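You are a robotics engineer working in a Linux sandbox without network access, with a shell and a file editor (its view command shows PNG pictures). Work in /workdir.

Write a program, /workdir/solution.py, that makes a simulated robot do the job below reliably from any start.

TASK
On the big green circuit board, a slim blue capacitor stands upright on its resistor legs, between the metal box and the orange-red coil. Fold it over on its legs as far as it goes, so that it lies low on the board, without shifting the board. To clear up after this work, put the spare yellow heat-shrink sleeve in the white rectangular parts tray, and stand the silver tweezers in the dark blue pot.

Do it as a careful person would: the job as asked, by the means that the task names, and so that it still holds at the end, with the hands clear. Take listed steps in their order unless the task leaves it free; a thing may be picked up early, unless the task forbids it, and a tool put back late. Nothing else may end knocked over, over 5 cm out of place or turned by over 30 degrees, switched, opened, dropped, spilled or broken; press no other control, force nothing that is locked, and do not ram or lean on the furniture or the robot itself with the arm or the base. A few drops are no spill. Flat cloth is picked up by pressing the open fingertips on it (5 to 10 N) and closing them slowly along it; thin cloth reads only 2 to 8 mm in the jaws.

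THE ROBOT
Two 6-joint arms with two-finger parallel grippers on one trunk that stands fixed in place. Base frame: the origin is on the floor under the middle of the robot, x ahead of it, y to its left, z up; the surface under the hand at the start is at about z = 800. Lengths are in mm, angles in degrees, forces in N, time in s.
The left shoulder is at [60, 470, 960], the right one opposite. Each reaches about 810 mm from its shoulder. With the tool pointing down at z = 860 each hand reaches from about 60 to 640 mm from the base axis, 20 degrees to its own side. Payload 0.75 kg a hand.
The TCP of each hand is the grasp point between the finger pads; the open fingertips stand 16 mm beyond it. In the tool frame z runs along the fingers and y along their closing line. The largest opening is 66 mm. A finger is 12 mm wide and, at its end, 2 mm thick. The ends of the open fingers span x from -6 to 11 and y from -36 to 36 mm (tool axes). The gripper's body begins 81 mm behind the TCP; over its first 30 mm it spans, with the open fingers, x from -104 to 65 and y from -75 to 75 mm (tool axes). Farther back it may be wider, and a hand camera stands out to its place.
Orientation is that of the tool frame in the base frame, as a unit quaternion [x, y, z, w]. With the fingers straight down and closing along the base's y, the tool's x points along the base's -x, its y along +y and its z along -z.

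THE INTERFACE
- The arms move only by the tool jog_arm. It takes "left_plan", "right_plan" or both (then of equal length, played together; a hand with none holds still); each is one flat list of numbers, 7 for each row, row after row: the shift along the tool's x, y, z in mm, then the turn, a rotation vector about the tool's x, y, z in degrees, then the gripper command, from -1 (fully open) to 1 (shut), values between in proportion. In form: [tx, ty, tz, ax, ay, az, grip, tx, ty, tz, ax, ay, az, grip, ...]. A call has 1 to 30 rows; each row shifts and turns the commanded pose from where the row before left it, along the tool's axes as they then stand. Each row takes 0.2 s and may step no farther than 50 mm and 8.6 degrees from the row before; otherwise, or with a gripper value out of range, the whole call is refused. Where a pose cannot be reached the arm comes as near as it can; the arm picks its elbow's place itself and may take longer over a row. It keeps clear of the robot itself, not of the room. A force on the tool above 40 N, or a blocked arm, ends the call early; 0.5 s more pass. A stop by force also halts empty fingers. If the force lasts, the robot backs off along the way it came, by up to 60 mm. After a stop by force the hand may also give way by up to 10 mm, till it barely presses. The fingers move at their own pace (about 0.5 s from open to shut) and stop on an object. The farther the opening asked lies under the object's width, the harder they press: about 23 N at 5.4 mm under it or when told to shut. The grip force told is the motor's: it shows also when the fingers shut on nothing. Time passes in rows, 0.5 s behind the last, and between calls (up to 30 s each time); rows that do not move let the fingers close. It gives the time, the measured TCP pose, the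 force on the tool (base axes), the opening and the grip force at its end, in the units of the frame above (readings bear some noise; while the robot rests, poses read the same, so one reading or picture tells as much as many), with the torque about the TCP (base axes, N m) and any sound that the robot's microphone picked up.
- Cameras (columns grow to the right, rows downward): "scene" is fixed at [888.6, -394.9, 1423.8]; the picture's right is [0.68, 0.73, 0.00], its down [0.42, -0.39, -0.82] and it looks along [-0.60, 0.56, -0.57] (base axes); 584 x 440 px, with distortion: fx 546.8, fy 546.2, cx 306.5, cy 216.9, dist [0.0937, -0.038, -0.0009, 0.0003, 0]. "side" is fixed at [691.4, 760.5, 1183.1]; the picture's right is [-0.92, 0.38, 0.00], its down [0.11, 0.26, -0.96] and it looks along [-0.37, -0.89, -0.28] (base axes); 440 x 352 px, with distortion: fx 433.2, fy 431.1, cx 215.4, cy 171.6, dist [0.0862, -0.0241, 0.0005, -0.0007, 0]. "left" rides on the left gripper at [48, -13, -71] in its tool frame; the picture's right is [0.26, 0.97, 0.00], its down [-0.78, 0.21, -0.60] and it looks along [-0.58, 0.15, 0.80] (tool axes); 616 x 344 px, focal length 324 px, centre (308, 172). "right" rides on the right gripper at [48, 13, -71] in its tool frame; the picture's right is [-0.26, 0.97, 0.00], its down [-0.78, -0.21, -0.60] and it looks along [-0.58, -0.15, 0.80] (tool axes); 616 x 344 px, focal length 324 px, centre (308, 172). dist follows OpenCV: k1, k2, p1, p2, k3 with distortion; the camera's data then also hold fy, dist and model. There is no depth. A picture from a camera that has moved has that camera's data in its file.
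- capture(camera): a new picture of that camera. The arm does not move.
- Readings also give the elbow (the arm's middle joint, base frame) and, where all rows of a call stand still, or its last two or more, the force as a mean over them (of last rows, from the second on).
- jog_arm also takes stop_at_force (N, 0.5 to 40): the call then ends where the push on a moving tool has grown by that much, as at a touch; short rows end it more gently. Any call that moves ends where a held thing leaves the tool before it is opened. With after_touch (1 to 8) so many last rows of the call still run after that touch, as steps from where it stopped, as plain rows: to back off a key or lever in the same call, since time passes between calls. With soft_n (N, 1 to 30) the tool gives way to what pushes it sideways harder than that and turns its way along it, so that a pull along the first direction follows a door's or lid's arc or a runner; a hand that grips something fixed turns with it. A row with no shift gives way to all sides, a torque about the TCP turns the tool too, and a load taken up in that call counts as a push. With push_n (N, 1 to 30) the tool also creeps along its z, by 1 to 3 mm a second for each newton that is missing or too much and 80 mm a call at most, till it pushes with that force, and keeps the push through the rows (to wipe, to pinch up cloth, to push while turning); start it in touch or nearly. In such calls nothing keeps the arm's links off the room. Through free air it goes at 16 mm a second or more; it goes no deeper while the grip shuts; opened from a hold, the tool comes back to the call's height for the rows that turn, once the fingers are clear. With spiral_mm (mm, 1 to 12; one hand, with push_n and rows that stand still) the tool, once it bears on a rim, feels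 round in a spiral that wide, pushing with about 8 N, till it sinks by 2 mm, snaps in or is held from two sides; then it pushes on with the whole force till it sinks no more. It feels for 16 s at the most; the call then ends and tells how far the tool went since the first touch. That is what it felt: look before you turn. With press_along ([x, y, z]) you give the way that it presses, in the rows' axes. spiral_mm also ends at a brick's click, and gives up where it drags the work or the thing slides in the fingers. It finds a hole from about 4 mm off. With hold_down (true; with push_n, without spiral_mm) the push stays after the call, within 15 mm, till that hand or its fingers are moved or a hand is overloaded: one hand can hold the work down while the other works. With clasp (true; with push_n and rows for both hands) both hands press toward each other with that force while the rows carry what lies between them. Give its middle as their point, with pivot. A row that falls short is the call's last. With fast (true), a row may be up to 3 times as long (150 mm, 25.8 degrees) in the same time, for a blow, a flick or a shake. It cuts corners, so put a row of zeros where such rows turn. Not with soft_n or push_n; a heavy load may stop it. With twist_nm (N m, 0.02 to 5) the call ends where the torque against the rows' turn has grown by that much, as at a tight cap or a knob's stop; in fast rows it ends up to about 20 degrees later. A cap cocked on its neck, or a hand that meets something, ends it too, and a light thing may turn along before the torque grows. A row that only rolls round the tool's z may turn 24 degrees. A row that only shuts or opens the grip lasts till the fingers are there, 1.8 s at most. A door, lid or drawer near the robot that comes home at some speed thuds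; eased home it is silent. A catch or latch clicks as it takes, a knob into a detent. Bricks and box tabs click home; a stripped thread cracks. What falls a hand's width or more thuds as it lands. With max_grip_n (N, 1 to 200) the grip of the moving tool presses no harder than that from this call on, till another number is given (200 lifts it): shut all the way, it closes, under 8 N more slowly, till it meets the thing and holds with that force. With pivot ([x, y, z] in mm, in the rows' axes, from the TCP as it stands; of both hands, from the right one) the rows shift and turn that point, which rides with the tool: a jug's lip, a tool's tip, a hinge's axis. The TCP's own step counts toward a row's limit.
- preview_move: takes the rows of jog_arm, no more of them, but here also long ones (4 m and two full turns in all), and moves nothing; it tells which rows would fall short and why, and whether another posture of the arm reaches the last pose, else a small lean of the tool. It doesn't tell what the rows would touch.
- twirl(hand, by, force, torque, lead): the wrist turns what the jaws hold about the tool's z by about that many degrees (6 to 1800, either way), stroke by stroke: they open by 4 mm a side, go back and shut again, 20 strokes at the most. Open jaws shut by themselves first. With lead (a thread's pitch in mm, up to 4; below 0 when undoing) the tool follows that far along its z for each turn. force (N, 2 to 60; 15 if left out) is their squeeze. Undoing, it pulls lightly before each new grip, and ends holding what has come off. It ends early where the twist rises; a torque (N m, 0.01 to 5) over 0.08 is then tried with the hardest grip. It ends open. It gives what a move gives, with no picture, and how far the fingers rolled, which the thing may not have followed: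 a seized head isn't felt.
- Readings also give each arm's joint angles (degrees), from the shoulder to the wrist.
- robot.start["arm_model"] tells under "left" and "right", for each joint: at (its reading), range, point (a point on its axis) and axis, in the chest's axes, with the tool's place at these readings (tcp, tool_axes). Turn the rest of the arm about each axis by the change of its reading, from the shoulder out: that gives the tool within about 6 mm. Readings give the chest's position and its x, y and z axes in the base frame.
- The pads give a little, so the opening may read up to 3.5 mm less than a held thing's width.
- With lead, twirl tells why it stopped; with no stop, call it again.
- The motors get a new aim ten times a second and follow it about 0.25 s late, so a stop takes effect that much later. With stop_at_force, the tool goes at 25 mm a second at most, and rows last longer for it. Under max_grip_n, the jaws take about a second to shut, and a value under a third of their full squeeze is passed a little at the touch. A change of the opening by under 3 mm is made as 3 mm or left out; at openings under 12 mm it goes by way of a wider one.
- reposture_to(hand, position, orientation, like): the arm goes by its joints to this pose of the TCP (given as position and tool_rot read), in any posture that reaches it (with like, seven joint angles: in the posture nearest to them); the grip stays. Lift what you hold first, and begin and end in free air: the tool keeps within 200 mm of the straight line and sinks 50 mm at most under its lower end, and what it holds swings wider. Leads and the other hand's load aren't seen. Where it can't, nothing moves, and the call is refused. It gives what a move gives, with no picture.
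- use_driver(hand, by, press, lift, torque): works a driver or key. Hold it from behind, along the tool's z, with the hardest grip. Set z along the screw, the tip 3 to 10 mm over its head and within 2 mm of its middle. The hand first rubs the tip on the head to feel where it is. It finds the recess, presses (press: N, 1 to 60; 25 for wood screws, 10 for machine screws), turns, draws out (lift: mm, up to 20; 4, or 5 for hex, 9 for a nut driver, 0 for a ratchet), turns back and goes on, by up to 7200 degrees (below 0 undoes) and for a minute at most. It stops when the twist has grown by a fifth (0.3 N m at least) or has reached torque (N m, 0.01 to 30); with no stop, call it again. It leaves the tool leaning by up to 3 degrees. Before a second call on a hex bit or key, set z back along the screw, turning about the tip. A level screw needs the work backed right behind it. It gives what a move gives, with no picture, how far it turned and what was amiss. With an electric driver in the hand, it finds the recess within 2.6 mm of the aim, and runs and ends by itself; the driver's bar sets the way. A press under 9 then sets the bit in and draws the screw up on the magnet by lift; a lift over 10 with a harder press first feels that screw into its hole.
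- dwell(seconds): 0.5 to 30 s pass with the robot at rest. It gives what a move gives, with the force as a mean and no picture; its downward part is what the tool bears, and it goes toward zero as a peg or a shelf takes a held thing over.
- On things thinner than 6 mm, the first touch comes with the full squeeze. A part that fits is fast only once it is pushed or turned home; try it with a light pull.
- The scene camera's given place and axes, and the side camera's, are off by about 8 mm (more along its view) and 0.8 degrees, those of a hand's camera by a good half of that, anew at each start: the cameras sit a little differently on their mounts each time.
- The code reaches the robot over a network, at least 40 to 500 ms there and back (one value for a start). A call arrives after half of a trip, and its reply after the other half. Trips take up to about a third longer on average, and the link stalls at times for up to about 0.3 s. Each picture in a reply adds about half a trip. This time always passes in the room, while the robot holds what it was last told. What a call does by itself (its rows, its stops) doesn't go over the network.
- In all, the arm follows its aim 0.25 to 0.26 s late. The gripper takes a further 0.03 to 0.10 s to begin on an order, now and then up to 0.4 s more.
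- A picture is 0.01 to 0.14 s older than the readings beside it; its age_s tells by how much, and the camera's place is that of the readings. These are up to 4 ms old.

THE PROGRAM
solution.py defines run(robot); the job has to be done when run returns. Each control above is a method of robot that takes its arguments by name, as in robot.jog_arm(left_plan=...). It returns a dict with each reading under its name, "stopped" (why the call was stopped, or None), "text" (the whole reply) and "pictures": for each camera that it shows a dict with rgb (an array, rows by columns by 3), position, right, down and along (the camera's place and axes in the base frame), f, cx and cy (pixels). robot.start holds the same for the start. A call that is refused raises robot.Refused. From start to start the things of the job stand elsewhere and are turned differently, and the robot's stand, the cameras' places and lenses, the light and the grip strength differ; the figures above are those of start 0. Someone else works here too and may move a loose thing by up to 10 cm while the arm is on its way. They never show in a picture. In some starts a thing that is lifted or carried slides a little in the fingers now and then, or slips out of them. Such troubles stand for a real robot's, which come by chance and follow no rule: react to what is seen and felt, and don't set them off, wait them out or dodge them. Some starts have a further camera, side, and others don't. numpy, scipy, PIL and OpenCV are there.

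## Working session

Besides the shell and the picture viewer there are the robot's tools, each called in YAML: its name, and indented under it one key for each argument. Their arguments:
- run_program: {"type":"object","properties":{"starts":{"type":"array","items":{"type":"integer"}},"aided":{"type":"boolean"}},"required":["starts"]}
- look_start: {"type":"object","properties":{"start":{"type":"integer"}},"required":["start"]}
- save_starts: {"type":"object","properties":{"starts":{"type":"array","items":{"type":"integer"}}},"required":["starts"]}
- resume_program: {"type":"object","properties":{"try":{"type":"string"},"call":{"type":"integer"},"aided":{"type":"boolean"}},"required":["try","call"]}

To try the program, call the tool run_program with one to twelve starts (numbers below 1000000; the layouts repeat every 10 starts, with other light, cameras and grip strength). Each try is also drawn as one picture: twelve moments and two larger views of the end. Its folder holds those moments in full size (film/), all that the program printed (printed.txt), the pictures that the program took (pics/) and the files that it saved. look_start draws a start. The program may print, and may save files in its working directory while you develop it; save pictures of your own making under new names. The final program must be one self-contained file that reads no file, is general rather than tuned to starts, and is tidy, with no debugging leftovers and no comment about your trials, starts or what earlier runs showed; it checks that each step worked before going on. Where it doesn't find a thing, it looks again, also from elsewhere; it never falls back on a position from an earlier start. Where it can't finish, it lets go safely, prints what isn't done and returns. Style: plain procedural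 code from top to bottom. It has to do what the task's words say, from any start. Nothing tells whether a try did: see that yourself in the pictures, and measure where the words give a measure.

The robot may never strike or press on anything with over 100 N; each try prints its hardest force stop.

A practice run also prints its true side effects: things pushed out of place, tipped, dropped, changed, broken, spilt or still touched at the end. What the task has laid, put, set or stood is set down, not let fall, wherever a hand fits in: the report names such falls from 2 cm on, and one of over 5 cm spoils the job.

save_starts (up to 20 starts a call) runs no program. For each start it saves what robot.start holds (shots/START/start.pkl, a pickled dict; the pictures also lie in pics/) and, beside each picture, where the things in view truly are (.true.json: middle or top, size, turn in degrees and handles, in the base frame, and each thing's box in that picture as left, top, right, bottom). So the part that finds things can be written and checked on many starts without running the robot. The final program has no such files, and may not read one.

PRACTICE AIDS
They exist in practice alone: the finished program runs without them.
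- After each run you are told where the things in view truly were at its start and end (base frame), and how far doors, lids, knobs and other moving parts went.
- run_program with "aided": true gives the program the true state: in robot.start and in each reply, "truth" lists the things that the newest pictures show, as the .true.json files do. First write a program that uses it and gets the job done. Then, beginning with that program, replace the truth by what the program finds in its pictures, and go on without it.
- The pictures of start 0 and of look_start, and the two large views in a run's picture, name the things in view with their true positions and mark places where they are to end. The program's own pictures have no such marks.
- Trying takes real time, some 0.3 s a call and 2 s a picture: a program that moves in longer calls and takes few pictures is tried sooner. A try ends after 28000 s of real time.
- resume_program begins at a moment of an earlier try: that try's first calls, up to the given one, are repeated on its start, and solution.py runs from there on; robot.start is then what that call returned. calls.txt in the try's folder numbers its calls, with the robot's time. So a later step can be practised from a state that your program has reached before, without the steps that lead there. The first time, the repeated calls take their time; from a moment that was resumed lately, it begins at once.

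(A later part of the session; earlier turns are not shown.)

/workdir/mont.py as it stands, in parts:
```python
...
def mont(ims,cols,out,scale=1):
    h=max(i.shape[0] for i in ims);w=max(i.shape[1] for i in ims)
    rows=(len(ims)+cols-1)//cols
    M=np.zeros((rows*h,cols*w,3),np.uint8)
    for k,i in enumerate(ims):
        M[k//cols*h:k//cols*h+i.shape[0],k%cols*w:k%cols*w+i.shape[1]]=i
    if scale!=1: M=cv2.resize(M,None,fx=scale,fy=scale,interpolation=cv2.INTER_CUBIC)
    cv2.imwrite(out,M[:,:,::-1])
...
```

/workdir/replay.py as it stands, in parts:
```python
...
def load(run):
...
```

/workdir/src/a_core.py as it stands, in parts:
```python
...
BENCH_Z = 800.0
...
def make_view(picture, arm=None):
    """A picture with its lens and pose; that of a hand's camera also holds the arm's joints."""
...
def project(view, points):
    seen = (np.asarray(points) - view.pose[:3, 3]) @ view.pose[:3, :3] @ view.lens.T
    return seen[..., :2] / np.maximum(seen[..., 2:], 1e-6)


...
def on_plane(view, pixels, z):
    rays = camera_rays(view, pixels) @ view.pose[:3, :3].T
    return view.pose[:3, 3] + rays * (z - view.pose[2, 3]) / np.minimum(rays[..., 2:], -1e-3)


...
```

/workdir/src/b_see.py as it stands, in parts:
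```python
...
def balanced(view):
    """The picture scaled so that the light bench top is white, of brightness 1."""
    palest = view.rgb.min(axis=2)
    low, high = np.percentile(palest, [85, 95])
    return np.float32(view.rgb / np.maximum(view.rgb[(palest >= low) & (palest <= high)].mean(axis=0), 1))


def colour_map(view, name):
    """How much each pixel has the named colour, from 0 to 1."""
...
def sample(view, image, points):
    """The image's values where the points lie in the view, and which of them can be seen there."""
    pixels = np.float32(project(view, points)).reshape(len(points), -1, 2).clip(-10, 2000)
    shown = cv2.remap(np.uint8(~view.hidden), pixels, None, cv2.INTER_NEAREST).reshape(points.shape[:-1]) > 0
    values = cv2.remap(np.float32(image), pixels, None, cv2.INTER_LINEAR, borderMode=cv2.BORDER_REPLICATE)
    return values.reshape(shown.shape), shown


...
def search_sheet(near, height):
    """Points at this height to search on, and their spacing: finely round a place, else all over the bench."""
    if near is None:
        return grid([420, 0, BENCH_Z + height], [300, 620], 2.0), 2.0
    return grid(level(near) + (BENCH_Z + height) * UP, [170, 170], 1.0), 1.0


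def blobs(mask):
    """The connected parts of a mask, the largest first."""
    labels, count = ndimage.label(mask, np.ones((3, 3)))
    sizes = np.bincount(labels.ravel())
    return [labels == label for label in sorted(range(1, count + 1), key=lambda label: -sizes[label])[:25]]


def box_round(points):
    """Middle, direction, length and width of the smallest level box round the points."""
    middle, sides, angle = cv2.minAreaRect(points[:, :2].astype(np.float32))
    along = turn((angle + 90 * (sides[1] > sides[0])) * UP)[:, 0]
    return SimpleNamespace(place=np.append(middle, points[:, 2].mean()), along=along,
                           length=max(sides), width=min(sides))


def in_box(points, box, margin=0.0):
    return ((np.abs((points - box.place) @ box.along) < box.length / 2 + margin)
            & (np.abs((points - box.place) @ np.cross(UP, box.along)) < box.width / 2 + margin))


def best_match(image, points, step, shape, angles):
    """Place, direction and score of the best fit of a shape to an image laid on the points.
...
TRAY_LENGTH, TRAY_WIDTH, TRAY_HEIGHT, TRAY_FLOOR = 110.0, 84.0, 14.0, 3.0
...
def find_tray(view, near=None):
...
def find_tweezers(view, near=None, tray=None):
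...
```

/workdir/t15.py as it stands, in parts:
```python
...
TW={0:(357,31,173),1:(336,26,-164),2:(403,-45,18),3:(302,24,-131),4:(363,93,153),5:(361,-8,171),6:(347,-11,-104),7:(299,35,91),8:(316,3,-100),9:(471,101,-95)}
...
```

```bash
cd /workdir && cat src/b_see.py && cat src/dev.py && cat e9.py && cat t15.py && cat replay.py
```

```text
# ---------------------------------------------------------------- colours and shapes

def ramp(values, low, high):
    return np.clip((values - low) / (high - low), 0.0, 1.0)


def balanced(view):
    """The picture scaled so that the light bench top is white, of brightness 1."""
    palest = view.rgb.min(axis=2)
    low, high = np.percentile(palest, [85, 95])
    return np.float32(view.rgb / np.maximum(view.rgb[(palest >= low) & (palest <= high)].mean(axis=0), 1))


def colour_map(view, name):
    """How much each pixel has the named colour, from 0 to 1."""
    rgb = 200 * balanced(view) if name == "slate" else np.float32(view.rgb)
    total = rgb.sum(axis=2)
    r, g, b = np.moveaxis(rgb, 2, 0) / (total + 20)
    if name == "green":
        return ramp(g - r, 0.12, 0.22) * ramp(g - b, 0.0, 0.06)
    if name == "red":
        return ramp(r - g, 0.13, 0.28)
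    if name == "navy":
        return ramp(b - g, 0.04, 0.16) * ramp(g - r, 0.16, 0.08)
    if name == "slate":
        return ramp(b - r, 0.04, 0.1) * ramp(b - r, 0.45, 0.35) * ramp(b - g, 0.0, 0.04) * ramp(total, 420, 340)
    return ramp(g - b, 0.13, 0.22) * ramp(r - g, -0.08, -0.02) * ramp(r - g, 0.24, 0.17)


def sample(view, image, points):
    """The image's values where the points lie in the view, and which of them can be seen there."""
    pixels = np.float32(project(view, points)).reshape(len(points), -1, 2).clip(-10, 2000)
    shown = cv2.remap(np.uint8(~view.hidden), pixels, None, cv2.INTER_NEAREST).reshape(points.shape[:-1]) > 0
    values = cv2.remap(np.float32(image), pixels, None, cv2.INTER_LINEAR, borderMode=cv2.BORDER_REPLICATE)
    return values.reshape(shown.shape), shown


def vote(views, name, points):
    """How well the views that show each point agree that it has the named colour."""
    values, shown = zip(*(sample(view, colour_map(view, name), points) for view in views))
    return np.sum(np.multiply(values, shown), axis=0) / (np.sum(shown, axis=0) + 0.5)


def grid(centre, reach, step):
    """Points all round the centre, as far as `reach` along each axis; a level sheet if two are given."""
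    lines = [np.arange(-far, far + 1e-6, step) for far in reach] + [0.0] * (3 - len(reach))
    return centre + np.stack(np.meshgrid(*lines, indexing="ij"), axis=-1).squeeze()


def search_sheet(near, height):
    """Points at this height to search on, and their spacing: finely round a place, else all over the bench."""
    if near is None:
        return grid([420, 0, BENCH_Z + height], [300, 620], 2.0), 2.0
    return grid(level(near) + (BENCH_Z + height) * UP, [170, 170], 1.0), 1.0


def blobs(mask):
    """The connected parts of a mask, the largest first."""
    labels, count = ndimage.label(mask, np.ones((3, 3)))
    sizes = np.bincount(labels.ravel())
    return [labels == label for label in sorted(range(1, count + 1), key=lambda label: -sizes[label])[:25]]


def box_round(points):
    """Middle, direction, length and width of the smallest level box round the points."""
    middle, sides, angle = cv2.minAreaRect(points[:, :2].astype(np.float32))
    along = turn((angle + 90 * (sides[1] > sides[0])) * UP)[:, 0]
    return SimpleNamespace(place=np.append(middle, points[:, 2].mean()), along=along,
                           length=max(sides), width=min(sides))


def in_box(points, box, margin=0.0):
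    return ((np.abs((points - box.place) @ box.along) < box.length / 2 + margin)
            & (np.abs((points - box.place) @ np.cross(UP, box.along)) < box.width / 2 + margin))


def best_match(image, points, step, shape, angles):
    """Place, direction and score of the best fit of a shape to an image laid on the points.

    The shape gives two masks over its own axes: where the image should be high, and where low.
    """
    spots = grid(np.zeros(3), [80, 80], step)

    def fit(angle):
        high, low = shape(*np.moveaxis(spots @ turn(angle * UP), 2, 0)[:2])
        scores = cv2.filter2D(np.float32(image), -1, np.float32(high / high.sum() - low / low.sum()))
        return SimpleNamespace(place=points.reshape(-1, 3)[scores.argmax()], along=turn(angle * UP)[:, 0],
                               angle=angle, score=scores.max())

    best = max(map(fit, angles), key=lambda match: match.score)
    return max(map(fit, best.angle + np.linspace(-0.5, 0.5, 7) * (angles[1] - angles[0])), key=lambda match: match.score)


# ---------------------------------------------------------------- finding the things

BODY_HEIGHT = 22.0                      # of the middle of the capacitor's body over the board
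BODY_RADIUS = 2.7
FULL_FOLD = 68.0
SLEEVE_RADIUS = 3.5
TRAY_LENGTH, TRAY_WIDTH, TRAY_HEIGHT, TRAY_FLOOR = 110.0, 84.0, 14.0, 3.0
POT_RADIUS, POT_HEIGHT, POT_FLOOR = 40.0, 80.0, 6.0
TWEEZERS_LENGTH = 121.0


def find_board(views):
    """The box round the largest green patch on the bench, or None."""
    points = grid([550, 0, BENCH_Z + BOARD_HEIGHT], [450, 700], 2.0)
    green = ndimage.binary_opening(vote(views, "green", points) > 0.3, iterations=2)
    patches = blobs(ndimage.binary_closing(green, iterations=8))
    if patches and patches[0].sum() * 2.0 ** 2 > 3000:
        return box_round(points[patches[0]])
    return None


def find_capacitor(views, board):
    """The middle of the navy body that stands above the board beside something red, or None."""
    reach = board.length / 2 + 20
    points = grid(board.place + BODY_HEIGHT * UP, [reach, reach, 6], 1.5)
    navy, red = (ndimage.gaussian_filter(vote(views, name, points), 1.0).mean(axis=2) for name in ("navy", "red"))
    points = points.mean(axis=2)
    score = navy * ndimage.maximum_filter(red, 17) * in_box(points, board)
    return points.reshape(-1, 3)[score.argmax()] if score.max() > 0.03 else None


def centre_capacitor(views, rough):
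    """The middle of the upright body, from close views, or None if they do not show it."""
    points = grid(rough, [12, 12, 20], 0.5)
    score = ndimage.gaussian_filter(vote(views, "navy", points) ** 2, [3, 3, 9], mode="constant")
    return points.reshape(-1, 3)[score.argmax()] if score.max() > 0.12 else None


def find_sleeve(view, near=None):
    points, step = search_sheet(near, SLEEVE_RADIUS)
    yellow, shown = sample(view, colour_map(view, "yellow"), points)
    green = ndimage.uniform_filter(sample(view, colour_map(view, "green"), points)[0], int(30 / step))
    for patch in blobs(shown & (yellow > 0.5)):
        sleeve = box_round(points[patch])
        if 24 < sleeve.length < 48 and 3 < sleeve.width < 16 and green[patch].mean() < 0.1:
            spots = points[patch] - points[patch].mean(axis=0)
            sleeve.place, sleeve.along = points[patch].mean(axis=0), np.linalg.eigh(spots.T @ spots)[1][:, 2]
            sleeve.score = 1.0
            return sleeve
    return None


def tray_shape(u, v):
    corner = 9.0
    u, v = np.abs(u) - TRAY_LENGTH / 2 + corner, np.abs(v) - TRAY_WIDTH / 2 + corner
    off_rim = np.abs(np.hypot(u.clip(0), v.clip(0)) + np.maximum(u, v).clip(None, 0) - corner + 1.7)
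    return ramp(off_rim, 2.0, 0.5), ramp(np.abs(off_rim - 4.5), 2.0, 1.0)


def find_tray(view, near=None):
    points, step = search_sheet(near, TRAY_HEIGHT)
    light, shown = sample(view, np.log(balanced(view).min(axis=2) + 0.05), points)
    ridge = np.tanh((light - ndimage.gaussian_filter(light, 4 / step)) / 0.05) * shown
    tray = best_match(ridge, points, step, tray_shape, np.arange(0, 180, 4))
    tray.length, tray.width = TRAY_LENGTH, TRAY_WIDTH
    return tray


def pot_shape(u, v):
    radius = np.hypot(u, v)
    return radius < POT_RADIUS, (radius > POT_RADIUS) & (radius < POT_RADIUS + 10) & (u > -15)


def find_pot(view, near=None):
    points, step = search_sheet(near, POT_HEIGHT)
    slate, shown = sample(view, colour_map(view, "slate"), points)
    return best_match(np.where(shown, slate, 0.4), points, step, pot_shape, np.arange(0, 360, 30))


def tweezers_shape(u, v):
    """The points lie toward +u."""
    half = TWEEZERS_LENGTH / 2
    outside = np.maximum(np.abs(v) - np.interp(u, [-half, -30, 12, 35, half], [3.8, 3.9, 5.0, 3.5, 0.5]), np.abs(u) - half)
    return ramp(outside, 2.0, 1.0), ramp(np.abs(outside - 6.5), 4.0, 3.0)


def find_tweezers(view, near=None, tray=None):
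    points, step = search_sheet(near, 2.0)
    light, shown = sample(view, np.log(balanced(view).mean(axis=2) + 0.05), points)
    light = ndimage.gaussian_filter(light, 0.6 / step)
    edges = np.hypot(*np.gradient(light, step)) / 0.03
    fill = np.abs(light - ndimage.median_filter(light[::4, ::4], int(9 / step) | 1).repeat(4, 0).repeat(4, 1)[:light.shape[0], :light.shape[1]]) / 0.2
    marked = np.tanh(edges ** 2 + fill ** 2)
    known = shown & (ndimage.minimum_filter(light, int(5 / step) | 1) > np.log(0.3))
    if tray:
        known &= ~in_box(on_plane(view, project(view, points), BENCH_Z + TRAY_HEIGHT / 2), tray, 6)
    return best_match(np.where(known, marked, 0.3), points, step, tweezers_shape, np.arange(0, 360, 4))

# ---- development helpers
import pickle, time
np.set_printoptions(precision=1,suppress=True,linewidth=200)
LOG=[]
def wrap(robot):
    for name in ('jog_arm','capture'):
        def mk(name,f):
            def g(**kw):
                r=f(**kw); LOG.append((name,kw,r)); return r
            return g
        setattr(robot,name,mk(name,getattr(robot,name)))
    LOG.append(('start',{},robot.start))
def save(extra=None):
    pickle.dump((LOG,extra),open('log.pkl','wb'))
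def truth(r,name):
    return [t for t in r['truth'] if name in t['name']]
def reaching(arm, place, toward, elbow, drift=0.0, roll=0.0, most=47.0):
    """The hand at this place, leaning just so far that the elbow is bent by `elbow`."""
    side = np.cross(UP, toward)
    for lean in np.radians(np.arange(10.0, most + 0.01, 0.25)):
        along = unit(np.sin(lean) * toward + drift * side - np.cos(lean) * UP)
        if np.linalg.norm(place - 216 * along - arm.shoulder) < 606 * np.cos(np.radians((elbow-10) / 2)):
            break
    across = unit(side - along * (side @ along))
    return make_pose(place, np.column_stack([np.cross(across, along), across, along]) @ turn(roll * UP)), np.degrees(lean)
def arc(foot, ahead, angle, radius=23.0, gap=BODY_RADIUS+1.5):
    return foot + turn(angle * np.cross(UP, ahead)) @ (radius * UP - gap * ahead)
def tell(robot,arm,tag,goal=None):
    r=robot.capture(camera='side' if 'side' in robot.start['pictures'] else 'scene')
    r2=robot.capture(camera=arm.side)
    c=truth(r,'capac')+truth(r2,'capac');b=truth(r,'processor')+truth(r2,'processor')
    print(tag,hand_pose(arm)[:3,3],'err',None if goal is None else hand_pose(arm)[:3,3]-goal,'q',arm.joints[[1,2,4]],'F',arm.reply[arm.side+'_contact_force'],arm.reply['stopped'],c and (c[0]['now'],c[0]['pivot']),b and b[0]['centre'])
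def run(robot):
    wrap(robot)
    try: go(robot)
    finally: save()
def go(robot):
    left,right=make_arm(robot,'left'),make_arm(robot,'right');arm=left
    V0=[make_view(p,{'left':left,'right':right}.get(k)) for k,p in robot.start['pictures'].items()]
    board=find_board(V0)
    park(right)
    V=[v for v in V0 if v.arm is arm]+look_around(arm,board.place,[(400,0),(330,35),(300,0),(330,-35)])
    z=calibrate(arm,V);board=find_board(V);c=find_capacitor(V,board)
    W=look_around(arm,c,[(175,-20),(170,30),(180,70)])
    z=calibrate(arm,V+W);c,sc=centre_capacitor(W,c);print(c,sc,z)
    board=find_board(V+W)
    side=board.along*np.sign(board.along@(c-board.place));ahead=np.cross(side,UP);print('ahead',ahead*100)
    park(left)
    R=[v for v in V0 if v.arm is right]+look_around(right,board.place,[(480,0),(400,-30),(350,0),(400,35)])
    z=calibrate(right,R);b2=find_board(R)
    pts=grid(b2.place,[160,160,0],1.5)[:,:,0]
    room=ndimage.distance_transform_edt(vote(R,'green',pts)>0.4)*1.5
    far=np.linalg.norm(level(pts-right.shoulder),axis=-1)
    score=np.where((room>8)&(far<722),-np.linalg.norm(pts-b2.place,axis=-1),-1e9)
    spot=pts.reshape(-1,3)[score.argmax()];out=unit(level(spot-right.shoulder))
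    pose,lean=reaching(right,spot,out,45);print('spot',spot,spot-b2.place,'lean',lean)
    move(right,[shifted(pose,110*UP-20*out)],rests=0)
    set_opening(right,0)
    move(right,[shifted(pose,40*UP)],rests=2);move(right,[shifted(pose,12*UP)],rests=3,pace=8);tell(robot,right,'over',spot)
    for d in (10,30):
        move(right,[shifted(pose,-d*UP)],rests=2,pace=6,free=False);tell(robot,right,d,spot)
    foot=c-BODY_HEIGHT*UP+2.5*side
    drift=0.14*np.sign(unit(level(foot-arm.shoulder))@side)
    P=lambda a,r,down=0,y=0,e=40: reaching(arm,arc(foot,ahead,a,r,2.0)-down*UP+y*side,ahead,e+a/40+down/15,drift,90)[0]
    move(arm,[shifted(P(0,40),-40*ahead+45*UP)],rests=2)
    set_opening(arm,0)
    move(arm,[P(-25,48)],rests=2,pace=12)
    move(arm,[P(-12,42)],rests=3,pace=6);tell(robot,arm,'p0',P(-12,42)[:3,3])
    for path in ([(0,42,0,1),(10,42,0,2),(20,41,1,2),(30,40,2,2)],[(45,39,4,2),(60,38,6,2),(68,37,8,2)],[(68,35,18,2)]):
        move(arm,[P(*p) for p in path],rests=1,pace=4,free=False);tell(robot,arm,path[-1],P(*path[-1][:2])[:3,3])
    move(arm,[P(68,35),P(68,35,-25)],rests=2,pace=10);tell(robot,arm,'up')
    for e in (36,54):
      for y in (-7,-3,1,5):
        move(arm,[P(68,38,-25,y,e)],rests=1,pace=10);move(arm,[P(68,38,-12,y,e)],rests=3,pace=6);b=hand_pose(arm)[:3,3]-foot
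        move(arm,[P(68,38,12,y,e)],rests=3,pace=5,free=False);h=hand_pose(arm)
        print(e,y,'lean',round(np.degrees(np.arccos(-h[2,2]))),'before',b+[663,164.2,806],'stop',h[:3,3]-foot+[663,164.2,806],arm.reply['left_contact_force'])
        move(arm,[P(68,38,-25,y,e)],rests=0,pace=10)
    tell(robot,arm,'end')
    move(right,[pose,shifted(pose,50*UP)],rests=2,pace=10);tell(robot,right,'up')
exec(open('replay.py').read());exec(open('src/b_see.py').read())
TW={0:(357,31,173),1:(336,26,-164),2:(403,-45,18),3:(302,24,-131),4:(363,93,153),5:(361,-8,171),6:(347,-11,-104),7:(299,35,91),8:(316,3,-100),9:(471,101,-95)}
POT={0:(443,-106),1:(374,-86),2:(406,-245),3:(424,44),4:(357,-18),5:(328,-119),6:(388,-204),7:(348,-247),8:(438,-191),9:(434,-123)}
def ev(v,s,tag,near=False):
    dy={2:-50,7:-50,4:50}.get(s%10,0);T=dict(sl=(410,270+dy,803),tr=(380,150+dy,814),pot=(*POT[s%10],880),tw=(*TW[s%10][:2],802))
    t=time.time();nr=lambda k:np.array(T[k])+[20,-20,0] if near else None
    tr=find_tray(v,nr('tr'));F=dict(sl=find_sleeve(v,nr('sl')),tr=tr,pot=find_pot(v,nr('pot')),tw=find_tweezers(v,nr('tw'),tr if tr.score>0.5 else None))
    o=f'{s:2d} {tag:7s}'
    for k,f in F.items():
        vis=sample(v,v.rgb[...,0],np.array([T[k]],float))[1][0]
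        if f is None: o+=f' | {k} {"V" if vis else "-"} none       ';continue
        e=np.linalg.norm((f.place-T[k])[:2]);o+=f' | {k} {"V" if vis else "-"} {f.score:.2f} {e:4.0f}{"!" if e>40 else " "}'
        if k=='tw': o+=f' {(f.angle-TW[s%10][2])%360-180:.0f}'
    print(o,f'{time.time()-t:.1f}s')
if __name__=='__main__':
  for s in range(20):
    st=pickle.load(open(f'shots/{s}/start.pkl','rb'))
    for k in ('scene','side'):
        if k in st['pictures']: ev(make_view(st['pictures'][k]),s,k)
import pickle,time,sys
exec(open('/workdir/src/a_core.py').read())
import sfm
np.set_printoptions(precision=1,suppress=True,linewidth=200)
def load(run):
    L,extra=pickle.load(open(run+'/log.pkl','rb'))
    rb=SimpleNamespace(start=L[0][2]);A={h:make_arm(rb,h) for h in('left','right')}
    V={h:[make_view(rb.start['pictures'][h],A[h])] for h in A}
    for i,(n,kw,r) in enumerate(L[1:]):
        if n=='jog_arm':
            for h in A: take_readings(A[h],r)
        elif kw['camera'] in A:
            v=make_view(r['pictures'][kw['camera']],A[kw['camera']]);v.truth=r.get('truth');v.call=i+1;V[kw['camera']].append(v)
    return rb,A,V
```

View /workdir/start0/pics/000_scene.png

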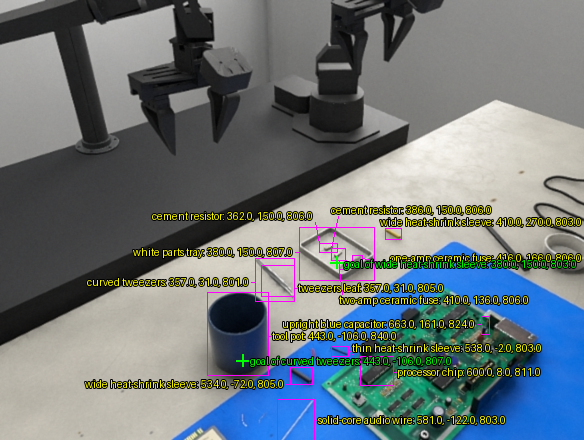

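```bash
cd /workdir && cat mont.py && ls runs runs/006_start0 runs/006_start0/pics | head -80 && ls shots/0 shots/0/pics 2>/dev/null; cat calls.py; cat ev_cal.py
```

```text
import pickle,sys,cv2,numpy as np
def mont(ims,cols,out,scale=1):
    h=max(i.shape[0] for i in ims);w=max(i.shape[1] for i in ims)
    rows=(len(ims)+cols-1)//cols
    M=np.zeros((rows*h,cols*w,3),np.uint8)
    for k,i in enumerate(ims):
        M[k//cols*h:k//cols*h+i.shape[0],k%cols*w:k%cols*w+i.shape[1]]=i
    if scale!=1: M=cv2.resize(M,None,fx=scale,fy=scale,interpolation=cv2.INTER_CUBIC)
    cv2.imwrite(out,M[:,:,::-1])
if __name__=='__main__':
    D=[pickle.load(open(f'shots/{s}/start.pkl','rb')) for s in range(20)]
    for c in ['scene','left','right']:
        mont([d['pictures'][c]['rgb'] for d in D[:10]],3,f'v/{c}.png')
runs:
002_start0
003_start0
004_start0
005_start0
005_start1
005_start5
005_start6
006_start0
006_start4
006_start7
007_start0
008_start0
009_start0
009_start1
010_start1
010_start4
011_start1

runs/006_start0:
calls.txt
film
film.png
log.pkl
pics
printed.txt
solution.py

runs/006_start0/pics:
000_left.json
000_left.png
000_right.json
000_right.png
000_scene.json
000_scene.png
000_side.json
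000_side.png
004_left.json
004_left.png
006_left.json
006_left.png
009_left.json
009_left.png
011_left.json
011_left.png
014_left.json
014_left.png
016_left.json
016_left.png
019_left.json
019_left.png
021_left.json
021_left.png
024_left.json
024_left.png
027_left.json
027_left.png
029_left.json
029_left.png
032_left.json
032_left.png
034_left.json
034_left.png
039_right.json
039_right.png
041_right.json
041_right.png
044_right.json
044_right.png
046_right.json
046_right.png
049_right.json
049_right.png
051_right.json
051_right.png
054_right.json
054_right.png
shots/0:
pics
start.pkl

shots/0/pics:
000_left.json
000_left.png
000_left.true.json
000_right.json
000_right.png
000_right.true.json
000_scene.json
000_scene.png
000_scene.true.json
000_side.json
000_side.png
000_side.true.json
import pickle,sys,numpy as np
np.set_printoptions(precision=1,suppress=True,linewidth=200)
L,extra=pickle.load(open(sys.argv[1]+'/log.pkl','rb'))
a=int(sys.argv[2]) if len(sys.argv)>2 else 0; b=int(sys.argv[3]) if len(sys.argv)>3 else 999
for i,(n,kw,r) in enumerate(L):
    if n!='jog_arm' or not a<=i<=b: continue
    h='left' if 'left_plan' in kw else 'right'
    print(i,f"{r['time']:.1f}",h[0],len(kw[h+'_plan'])//7,r[h+'_position'],np.array(r[h+'_joint angles'])[[0,1,3,4,5,6]],'F',r[h+'_contact_force'],'op',r[h+'_opening'],r[h+'_grasp_force'],r['stopped'] or '',[l for l in r['text'].split('\n')[1:] if not l.startswith(('right_','left_','chest','left joints','right joints','stopped'))] or '')
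exec(open('replay.py').read())
M=pickle.load(open('map.pkl','rb'))
for s in (0,7,4):
    rb,A,V=load(f'runs/006_start{s}');dy={2:-50,7:-50,4:50}.get(s%10,0)
    for h,n in (('left',5),('left',9),('right',5)):
        for v in V[h]:
            if not hasattr(v,'gt'):
                g=sfm.locate(M,v.rgb,h);v.gt=None if g is None or g[2]<30 else make_pose(g[0]+[0,dy,0],g[1])
        t=time.time();P=calibrate(A[h],V[h][:n]);a=A[h]
        print(s,h,n,f'{time.time()-t:.1f}s',a.offsets,a.mount[:3,3]-a.given_mount[:3,3],'z',P)
        out=[]
        for v in V[h]:
            if v.gt is None: continue
            p=forward(a,v.joints+a.offsets)[0]@a.mount
            out.append(np.r_[p[:3,3]-v.gt[:3,3],turn_of(p[:3,:3]@v.gt[:3,:3].T)])
        out=np.array(out);print('    mean',out.mean(0),'sd',out.std(0),'max',np.abs(out-out.mean(0)).max(0),len(out))
```

```bash
cd /workdir && cat > t16.py <<'E'
exec(open('t15.py').read().split("if __name__")[0])
from mont import mont
ims=[]
for s in range(20):
    st=pickle.load(open(f'shots/{s}/start.pkl','rb'))
    v=make_view(st['pictures']['scene'])
    dy={2:-50,7:-50,4:50}.get(s%10,0)
    tr=find_tray(v);tw=find_tweezers(v,None,tr if tr.score>0.5 else None)
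    im=v.rgb.copy()
    a,b=project(v,[tw.place-60*tw.along,tw.place+60*tw.along]).round().astype(int)
    cv2.line(im,tuple(a+[0,4]),tuple(b+[0,4]),(255,0,0),1)
    cv2.putText(im,f'{s} {tw.score:.2f}',(5,20),0,0.6,(255,255,0),2)
    ims.append(im)
mont(ims[:9],3,'v/a.png')
E
python3 t16.py
```

```text
(no output)
```

View /workdir/v/a.png

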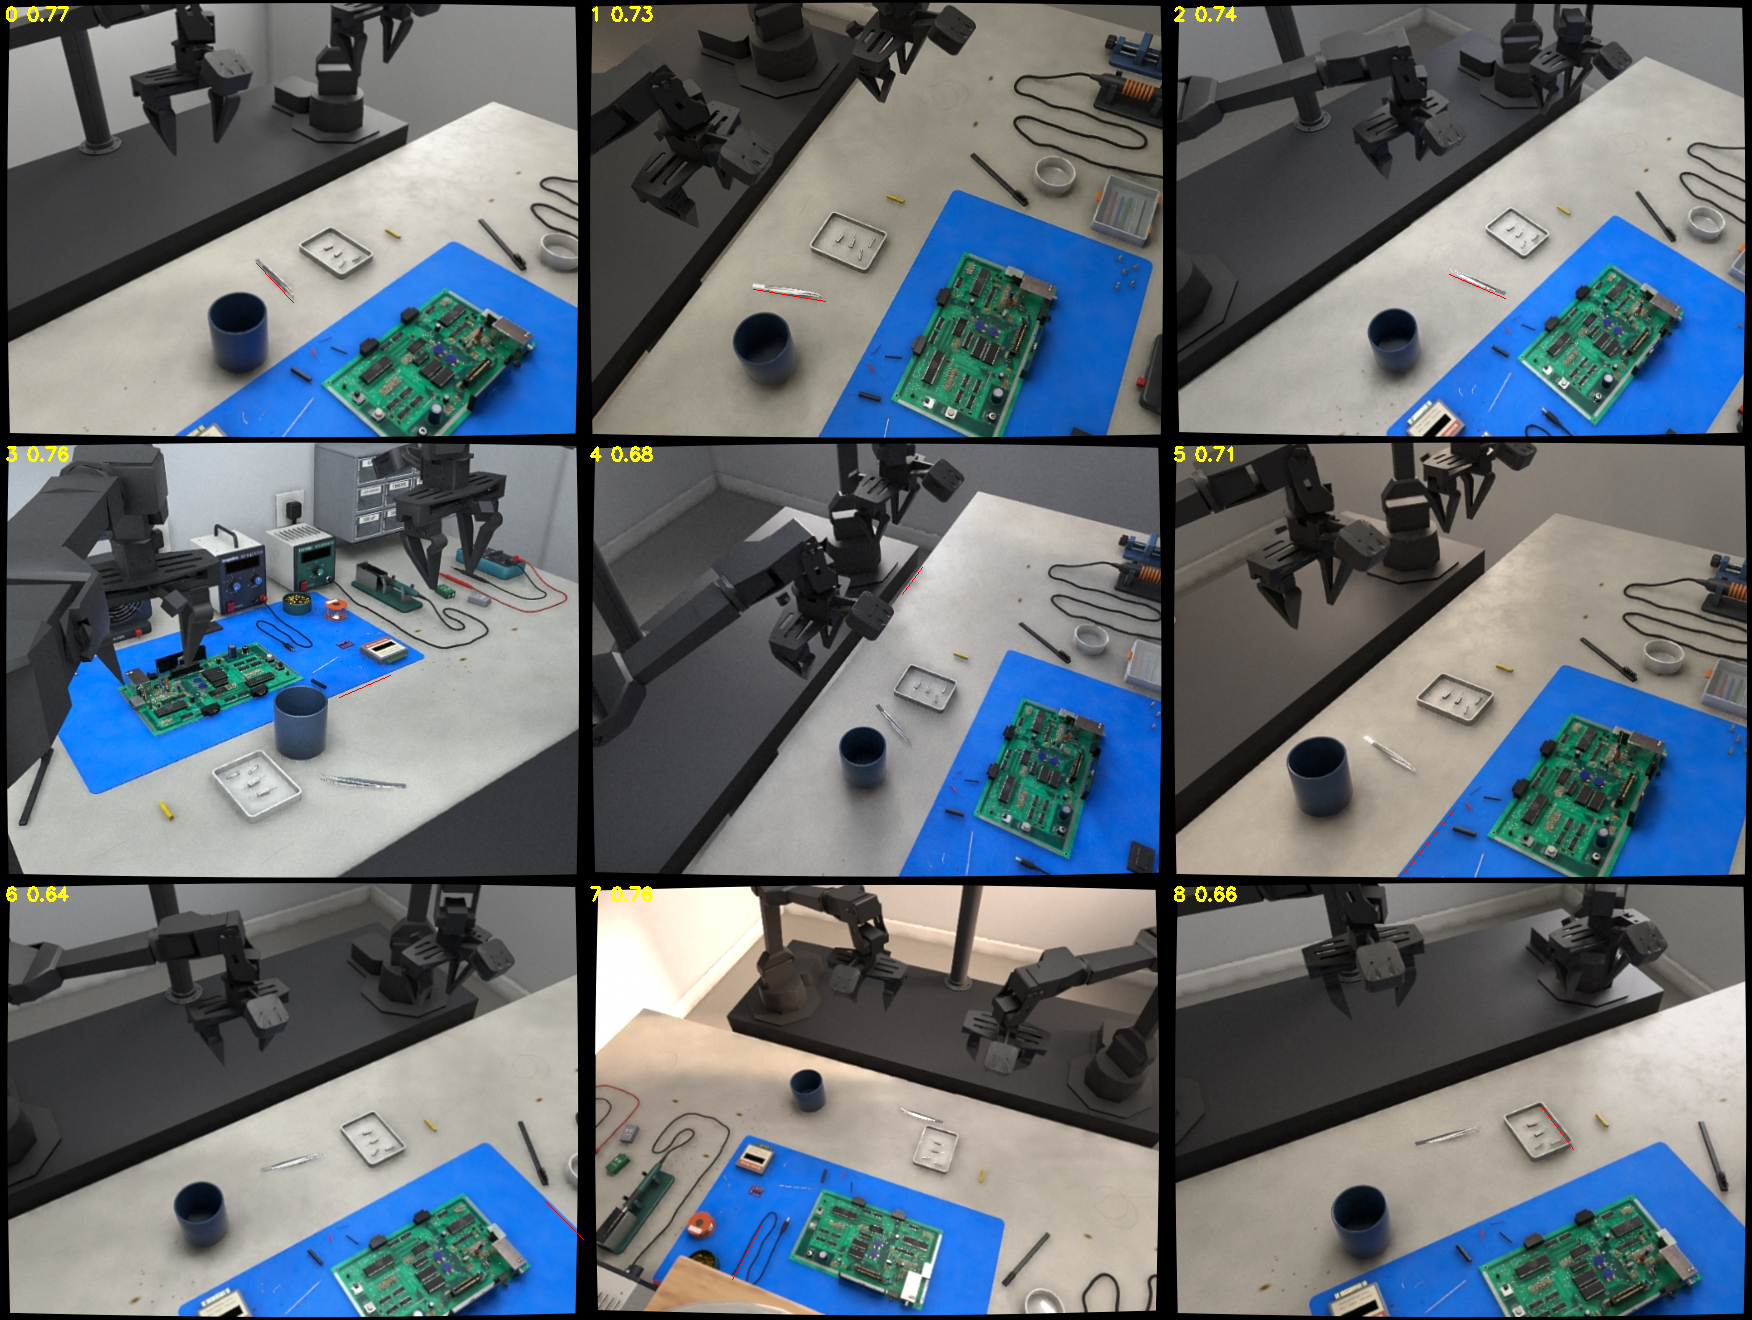

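```bash
cd /workdir && cat > t17.py <<'E'
exec(open('t15.py').read().split("if __name__")[0])
from mont import mont
ims=[]
for s in (0,7,4):
    rb,A,V=load(f'runs/006_start{s}')
    print(len(V['left']),len(V['right']))
    for v in V['left'][9:]+V['right'][5:]:
        im=v.rgb.copy();cv2.putText(im,f'{s} {v.arm.side} {v.call}',(5,20),0,0.6,(255,0,0),2);ims.append(im)
mont(ims,3,'v/a.png')
E
python3 t17.py
```

```text
14 8
13 8
14 8
```

View /workdir/v/a.png

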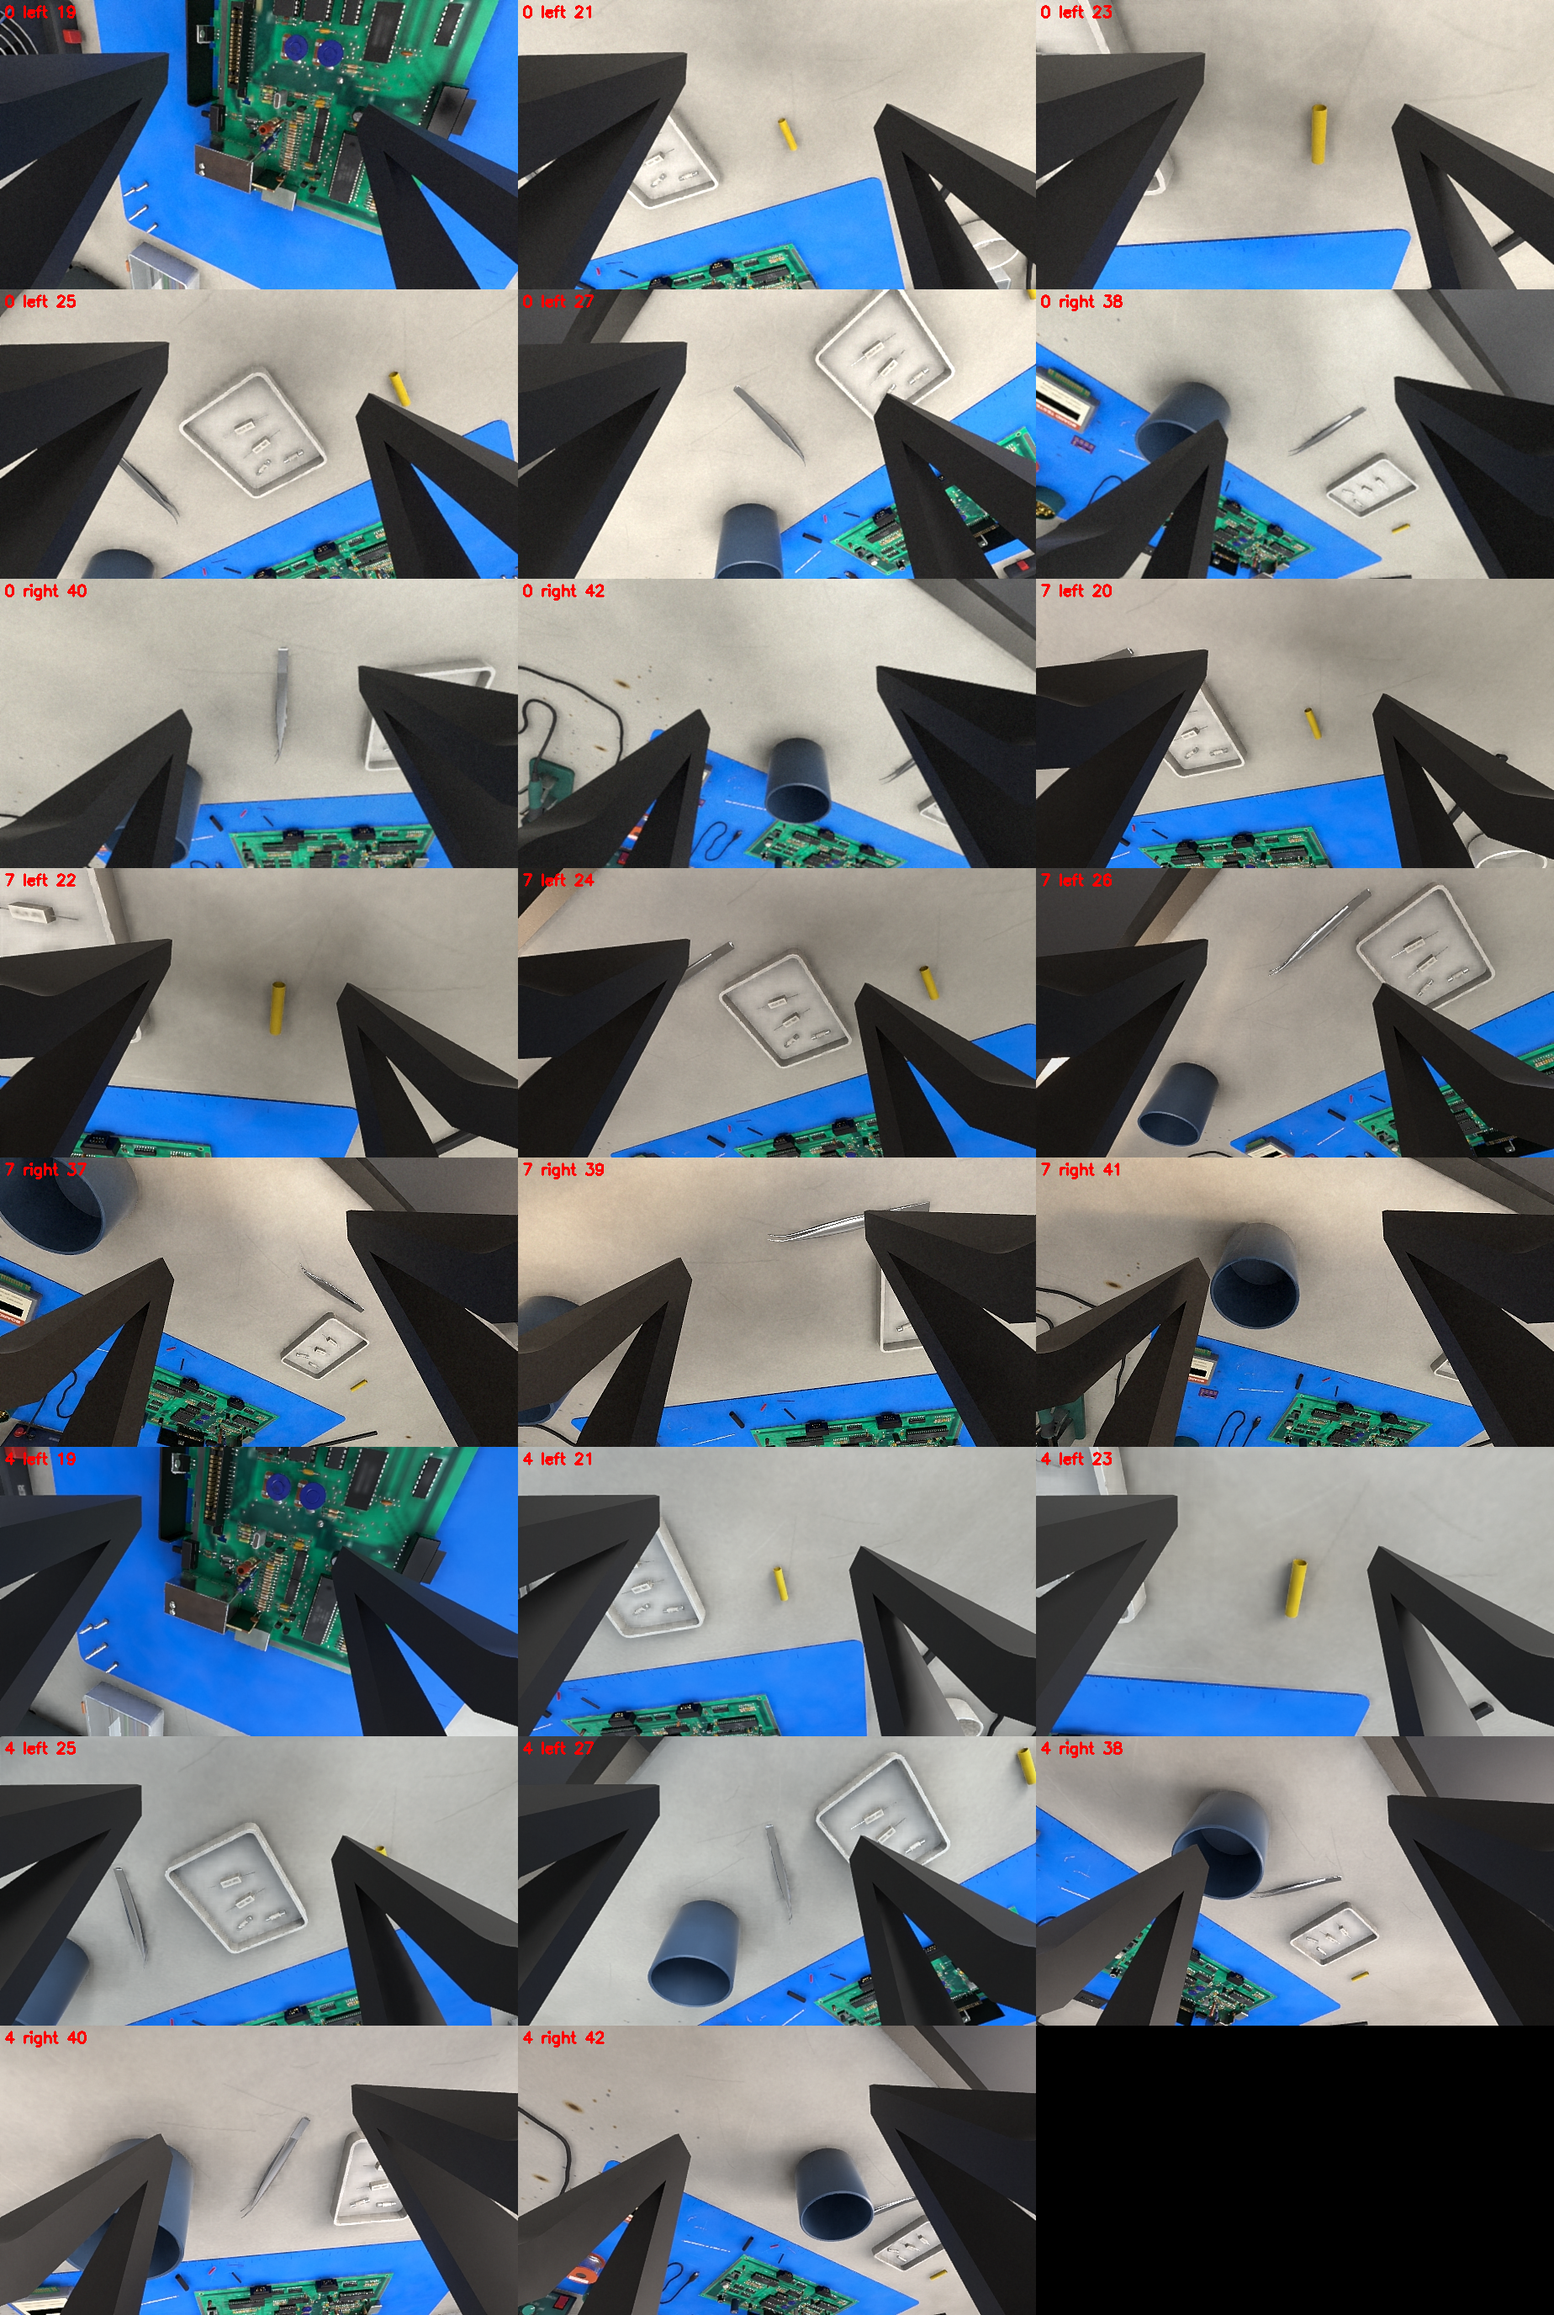

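```bash
cd /workdir && python3 - <<'E'
s=open('src/b_see.py').read()
i=s.index('def find_tweezers')
s=s[:i]+'''def find_tweezers(view, near=None, tray=None):
    """The best match of a slim grey thing that stands out from plain ground on all sides."""
    points, step = search_sheet(near, 2.0)
    rgb, shown = sample(view, balanced(view), points)
    ground = cv2.medianBlur(np.uint8(np.clip(160 * rgb, 0, 255)), int(36 / step) | 1) / 160
    contrast = np.log((rgb + 0.1) / (ground + 0.1))
    marked = np.tanh(ndimage.gaussian_filter(np.mean(contrast ** 2, axis=2), 1.0 / step) / 0.12 ** 2)
    grey = (rgb.min(axis=2) > 0.3) & (rgb.min(axis=2) > 0.6 * rgb.max(axis=2))
    known = shown & grey
    if tray:
        known &= ~in_box(on_plane(view, project(view, points), BENCH_Z + TRAY_HEIGHT / 2), tray, 6)
    return best_match(np.where(known, marked, 0.3 * np.maximum(marked, ~shown)), points, step, tweezers_shape, np.arange(0, 360, 4))
'''
s=s.replace('''    return values.reshape(shown.shape), shown''','''    return values.reshape(shown.shape + image.shape[2:]), shown''')
open('src/b_see.py','w').write(s)
E
python3 t15.py
cat > t18.py <<'E'
exec(open('t15.py').read().split("if __name__")[0])
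for s in range(20):
    st=pickle.load(open(f'shots/{s}/start.pkl','rb'))
    for k in ('scene','side'):
        if k not in st['pictures']: continue
        v=make_view(st['pictures'][k]);dy={2:-50,7:-50,4:50}.get(s%10,0)
        points,step=search_sheet(None,3.5)
        yellow,shown=sample(v,colour_map(v,'yellow'),points)
        o=[]
        for p in blobs(shown&(yellow>0.5)):
            b=box_round(points[p])
            if np.linalg.norm(b.place[:2]-[410,270+dy])<50: o.append((round(b.length),round(b.width)))
        print(s,k,o,end=' | ')
E
python3 t18.py
```

```text
 0 scene   | sl V none        | tr V 0.86   27  | pot V 0.96   22  | tw V 0.86   25  -2 1.1s
 0 side    | sl V 1.00    4  | tr V 1.13    6  | pot V 0.91   18  | tw V 0.59  185! -85 1.1s
 1 scene   | sl V 1.00   20  | tr V 1.37   18  | pot V 0.95   18  | tw V 0.72   18  -1 1.1s
 1 side    | sl V 1.00   11  | tr V 1.25   14  | pot V 0.92   22  | tw V 0.70   16  0 1.1s
 2 scene   | sl V none        | tr V 1.25    2  | pot V 0.93    2  | tw V 0.72  419! 131 1.1s
 2 side    | sl V none        | tr V 0.87   20  | pot V 0.93   14  | tw V 0.63  689! -18 1.1s
 3 scene   | sl V 1.00   25  | tr V 1.31   26  | pot V 0.86   31  | tw V 0.75   26  -2 1.1s
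 3 side    | sl V 1.00   13  | tr V 1.12   14  | pot V 0.91   16  | tw V 0.81   14  0 1.1s
 4 scene   | sl V none        | tr V 1.35   12  | pot V 0.95   10  | tw V 0.62  414! -67 1.1s
 4 side    | sl V 1.00   23  | tr V 0.72   28  | pot V 0.91   47! | tw V 0.62  620! 112 1.1s
 5 scene   | sl V 1.00   12  | tr V 1.13   13  | pot V 0.94    9  | tw V 0.66   13  -3 1.1s
 5 side    | sl V 1.00    6  | tr V 1.15    8  | pot V 0.91   17  | tw V 0.63  432! 4 1.1s
 6 scene   | sl V none        | tr V 1.34   12  | pot V 0.96   12  | tw V 0.74  463! -107 1.1s
 6 side    | sl V 1.00   14  | tr V 1.09   16  | pot V 0.91   30  | tw V 0.88   21  0 1.1s
 7 scene   | sl V none        | tr V 1.24   12  | pot V 0.94   13  | tw V 0.85  396! -120 1.2s
 7 side    | sl V none        | tr V 0.76   22  | pot V 0.92   21  | tw V 0.75  500! -2 1.1s
 8 scene   | sl V none        | tr V 0.87  276! | pot V 0.96    9  | tw V 0.77  473! 72 1.1s
 8 side    | sl V 1.00   11  | tr V 1.06   10  | pot V 0.89    7  | tw V 0.80    4  -179 1.1s
 9 scene   | sl V none        | tr V 1.41   12  | pot V 0.97   12  | tw V 0.79  320! 67 1.1s
 9 side    | sl V none        | tr V 0.96    4  | pot V 0.94    4  | tw V 0.68  513! -173 1.1s
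10 scene   | sl V none        | tr V 0.90   15  | pot V 0.95    8  | tw V 0.63  435! -24 1.1s
10 side    | sl V 1.00    9  | tr V 1.20   10  | pot V 0.92   13  | tw V 0.62  486! -76 1.1s
11 scene   | sl V none        | tr V 0.94   22  | pot V 0.93   26  | tw V 0.85  430! 136 1.1s
11 side    | sl V 1.00    8  | tr V 1.20    8  | pot V 0.92    8  | tw V 0.65    9  1 1.1s
12 scene   | sl V 1.00    8  | tr V 1.26   10  | pot V 0.93   24  | tw V 0.54  536! -17 1.1s
12 side    | sl V none        | tr V 0.75  240! | pot V 0.92    8  | tw V 0.57  207! 158 1.0s
13 scene   | sl V 1.00   24  | tr V 0.86  265! | pot V 0.95   20  | tw V 0.75   25  -1 1.1s
13 side    | sl V 1.00    9  | tr V 1.17    9  | pot V 0.91   12  | tw V 0.71   11  0 1.1s
14 scene   | sl V 1.00    7  | tr V 1.39    6  | pot V 0.95    4  | tw V 0.85  406! 180 1.1s
14 side    | sl V 1.00    2  | tr V 1.08    3  | pot V 0.92    5  | tw V 0.68    1  0 1.1s
15 scene   | sl V 1.00   15  | tr V 1.38   15  | pot V 0.96   14  | tw V 0.77   16  -2 1.1s
15 side    | sl V 1.00   10  | tr V 0.88   14  | pot V 0.86    8  | tw V 0.63  428! -78 1.1s
16 scene   | sl V 1.00   26  | tr V 1.35   22  | pot V 0.96   15  | tw V 0.77  443! -107 1.1s
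16 side    | sl V 1.00   12  | tr V 1.04   15  | pot V 0.91   32  | tw V 0.86   20  -180 1.0s
17 scene   | sl V 1.00   18  | tr V 1.31   16  | pot V 0.95   12  | tw V 0.70   16  -0 1.1s
17 side    | sl V 1.00    4  | tr V 1.14    3  | pot V 0.84   11  | tw V 0.68  557! 6 1.1s
18 scene   | sl V none        | tr V 1.11   12  | pot V 0.95    8  | tw V 0.81  467! 72 1.1s
18 side    | sl V none        | tr V 0.66  270! | pot V 0.90   29  | tw V 0.82   36  -179 1.1s
19 scene   | sl V 1.00    5  | tr V 1.17    4  | pot V 0.95    2  | tw V 0.73  478! -175 1.1s
19 side    | sl V none        | tr V 0.69  294! | pot V 0.88   43! | tw V 0.69   23  -1 1.0s
0 scene [(22, 2)] | 0 side [(28, 8)] | 1 scene [(28, 6)] | 1 side [(32, 6)] | 2 scene [(14, 2), (0, 0)] | 2 side [(6, 6), (3, 1)] | 3 scene [(34, 4)] | 3 side [(28, 10)] | 4 scene [(2, 0), (2, 0), (3, 0), (3, 0)] | 4 side [(30, 10)] | 5 scene [(28, 4)] | 5 side [(26, 6)] | 6 scene [(18, 0)] | 6 side [(28, 6)] | 7 scene [(16, 2)] | 7 side [] | 8 scene [(20, 2)] | 8 side [(28, 12)] | 9 scene [(24, 2), (0, 0)] | 9 side [(24, 6)] | 10 scene [(22, 2)] | 10 side [(30, 6)] | 11 scene [(18, 2)] | 11 side [(26, 4)] | 12 scene [(28, 6)] | 12 side [] | 13 scene [(28, 6)] | 13 side [(30, 8)] | 14 scene [(26, 4)] | 14 side [(30, 8)] | 15 scene [(28, 4)] | 15 side [(30, 6)] | 16 scene [(28, 4)] | 16 side [(28, 4)] | 17 scene [(28, 6)] | 17 side [(32, 6)] | 18 scene [(28, 2)] | 18 side [(22, 8)] | 19 scene [(26, 6)] | 19 side [(18, 6)] | 
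```

```bash
cd /workdir && cat > t16.py <<'E'
exec(open('t15.py').read().split("if __name__")[0])
from mont import mont
ims=[]
for s in range(20):
  st=pickle.load(open(f'shots/{s}/start.pkl','rb'))
  for k in ('scene','side'):
    if k not in st['pictures']: continue
    v=make_view(st['pictures'][k])
    tr=find_tray(v);tw=find_tweezers(v,None,tr if tr.score>0.5 else None)
    if np.linalg.norm(tw.place[:2]-TW[s%10][:2])<45: continue
    im=v.rgb.copy()
    a,b=project(v,[tw.place-60*tw.along,tw.place+60*tw.along]).round().astype(int)
    cv2.circle(im,tuple(a),3,(255,0,0),1);cv2.circle(im,tuple(b),3,(255,0,0),1)
    c=(a+b)//2;im=cv2.getRectSubPix(im,(160,120),(float(c[0]),float(c[1])));im=cv2.resize(im,None,fx=2,fy=2)
    cv2.putText(im,f'{s} {k} {tw.score:.2f}',(5,20),0,0.6,(255,255,0),2)
    ims.append(im)
mont(ims,5,'v/a.png')
E
python3 t16.py
```

```text
(no output)
```

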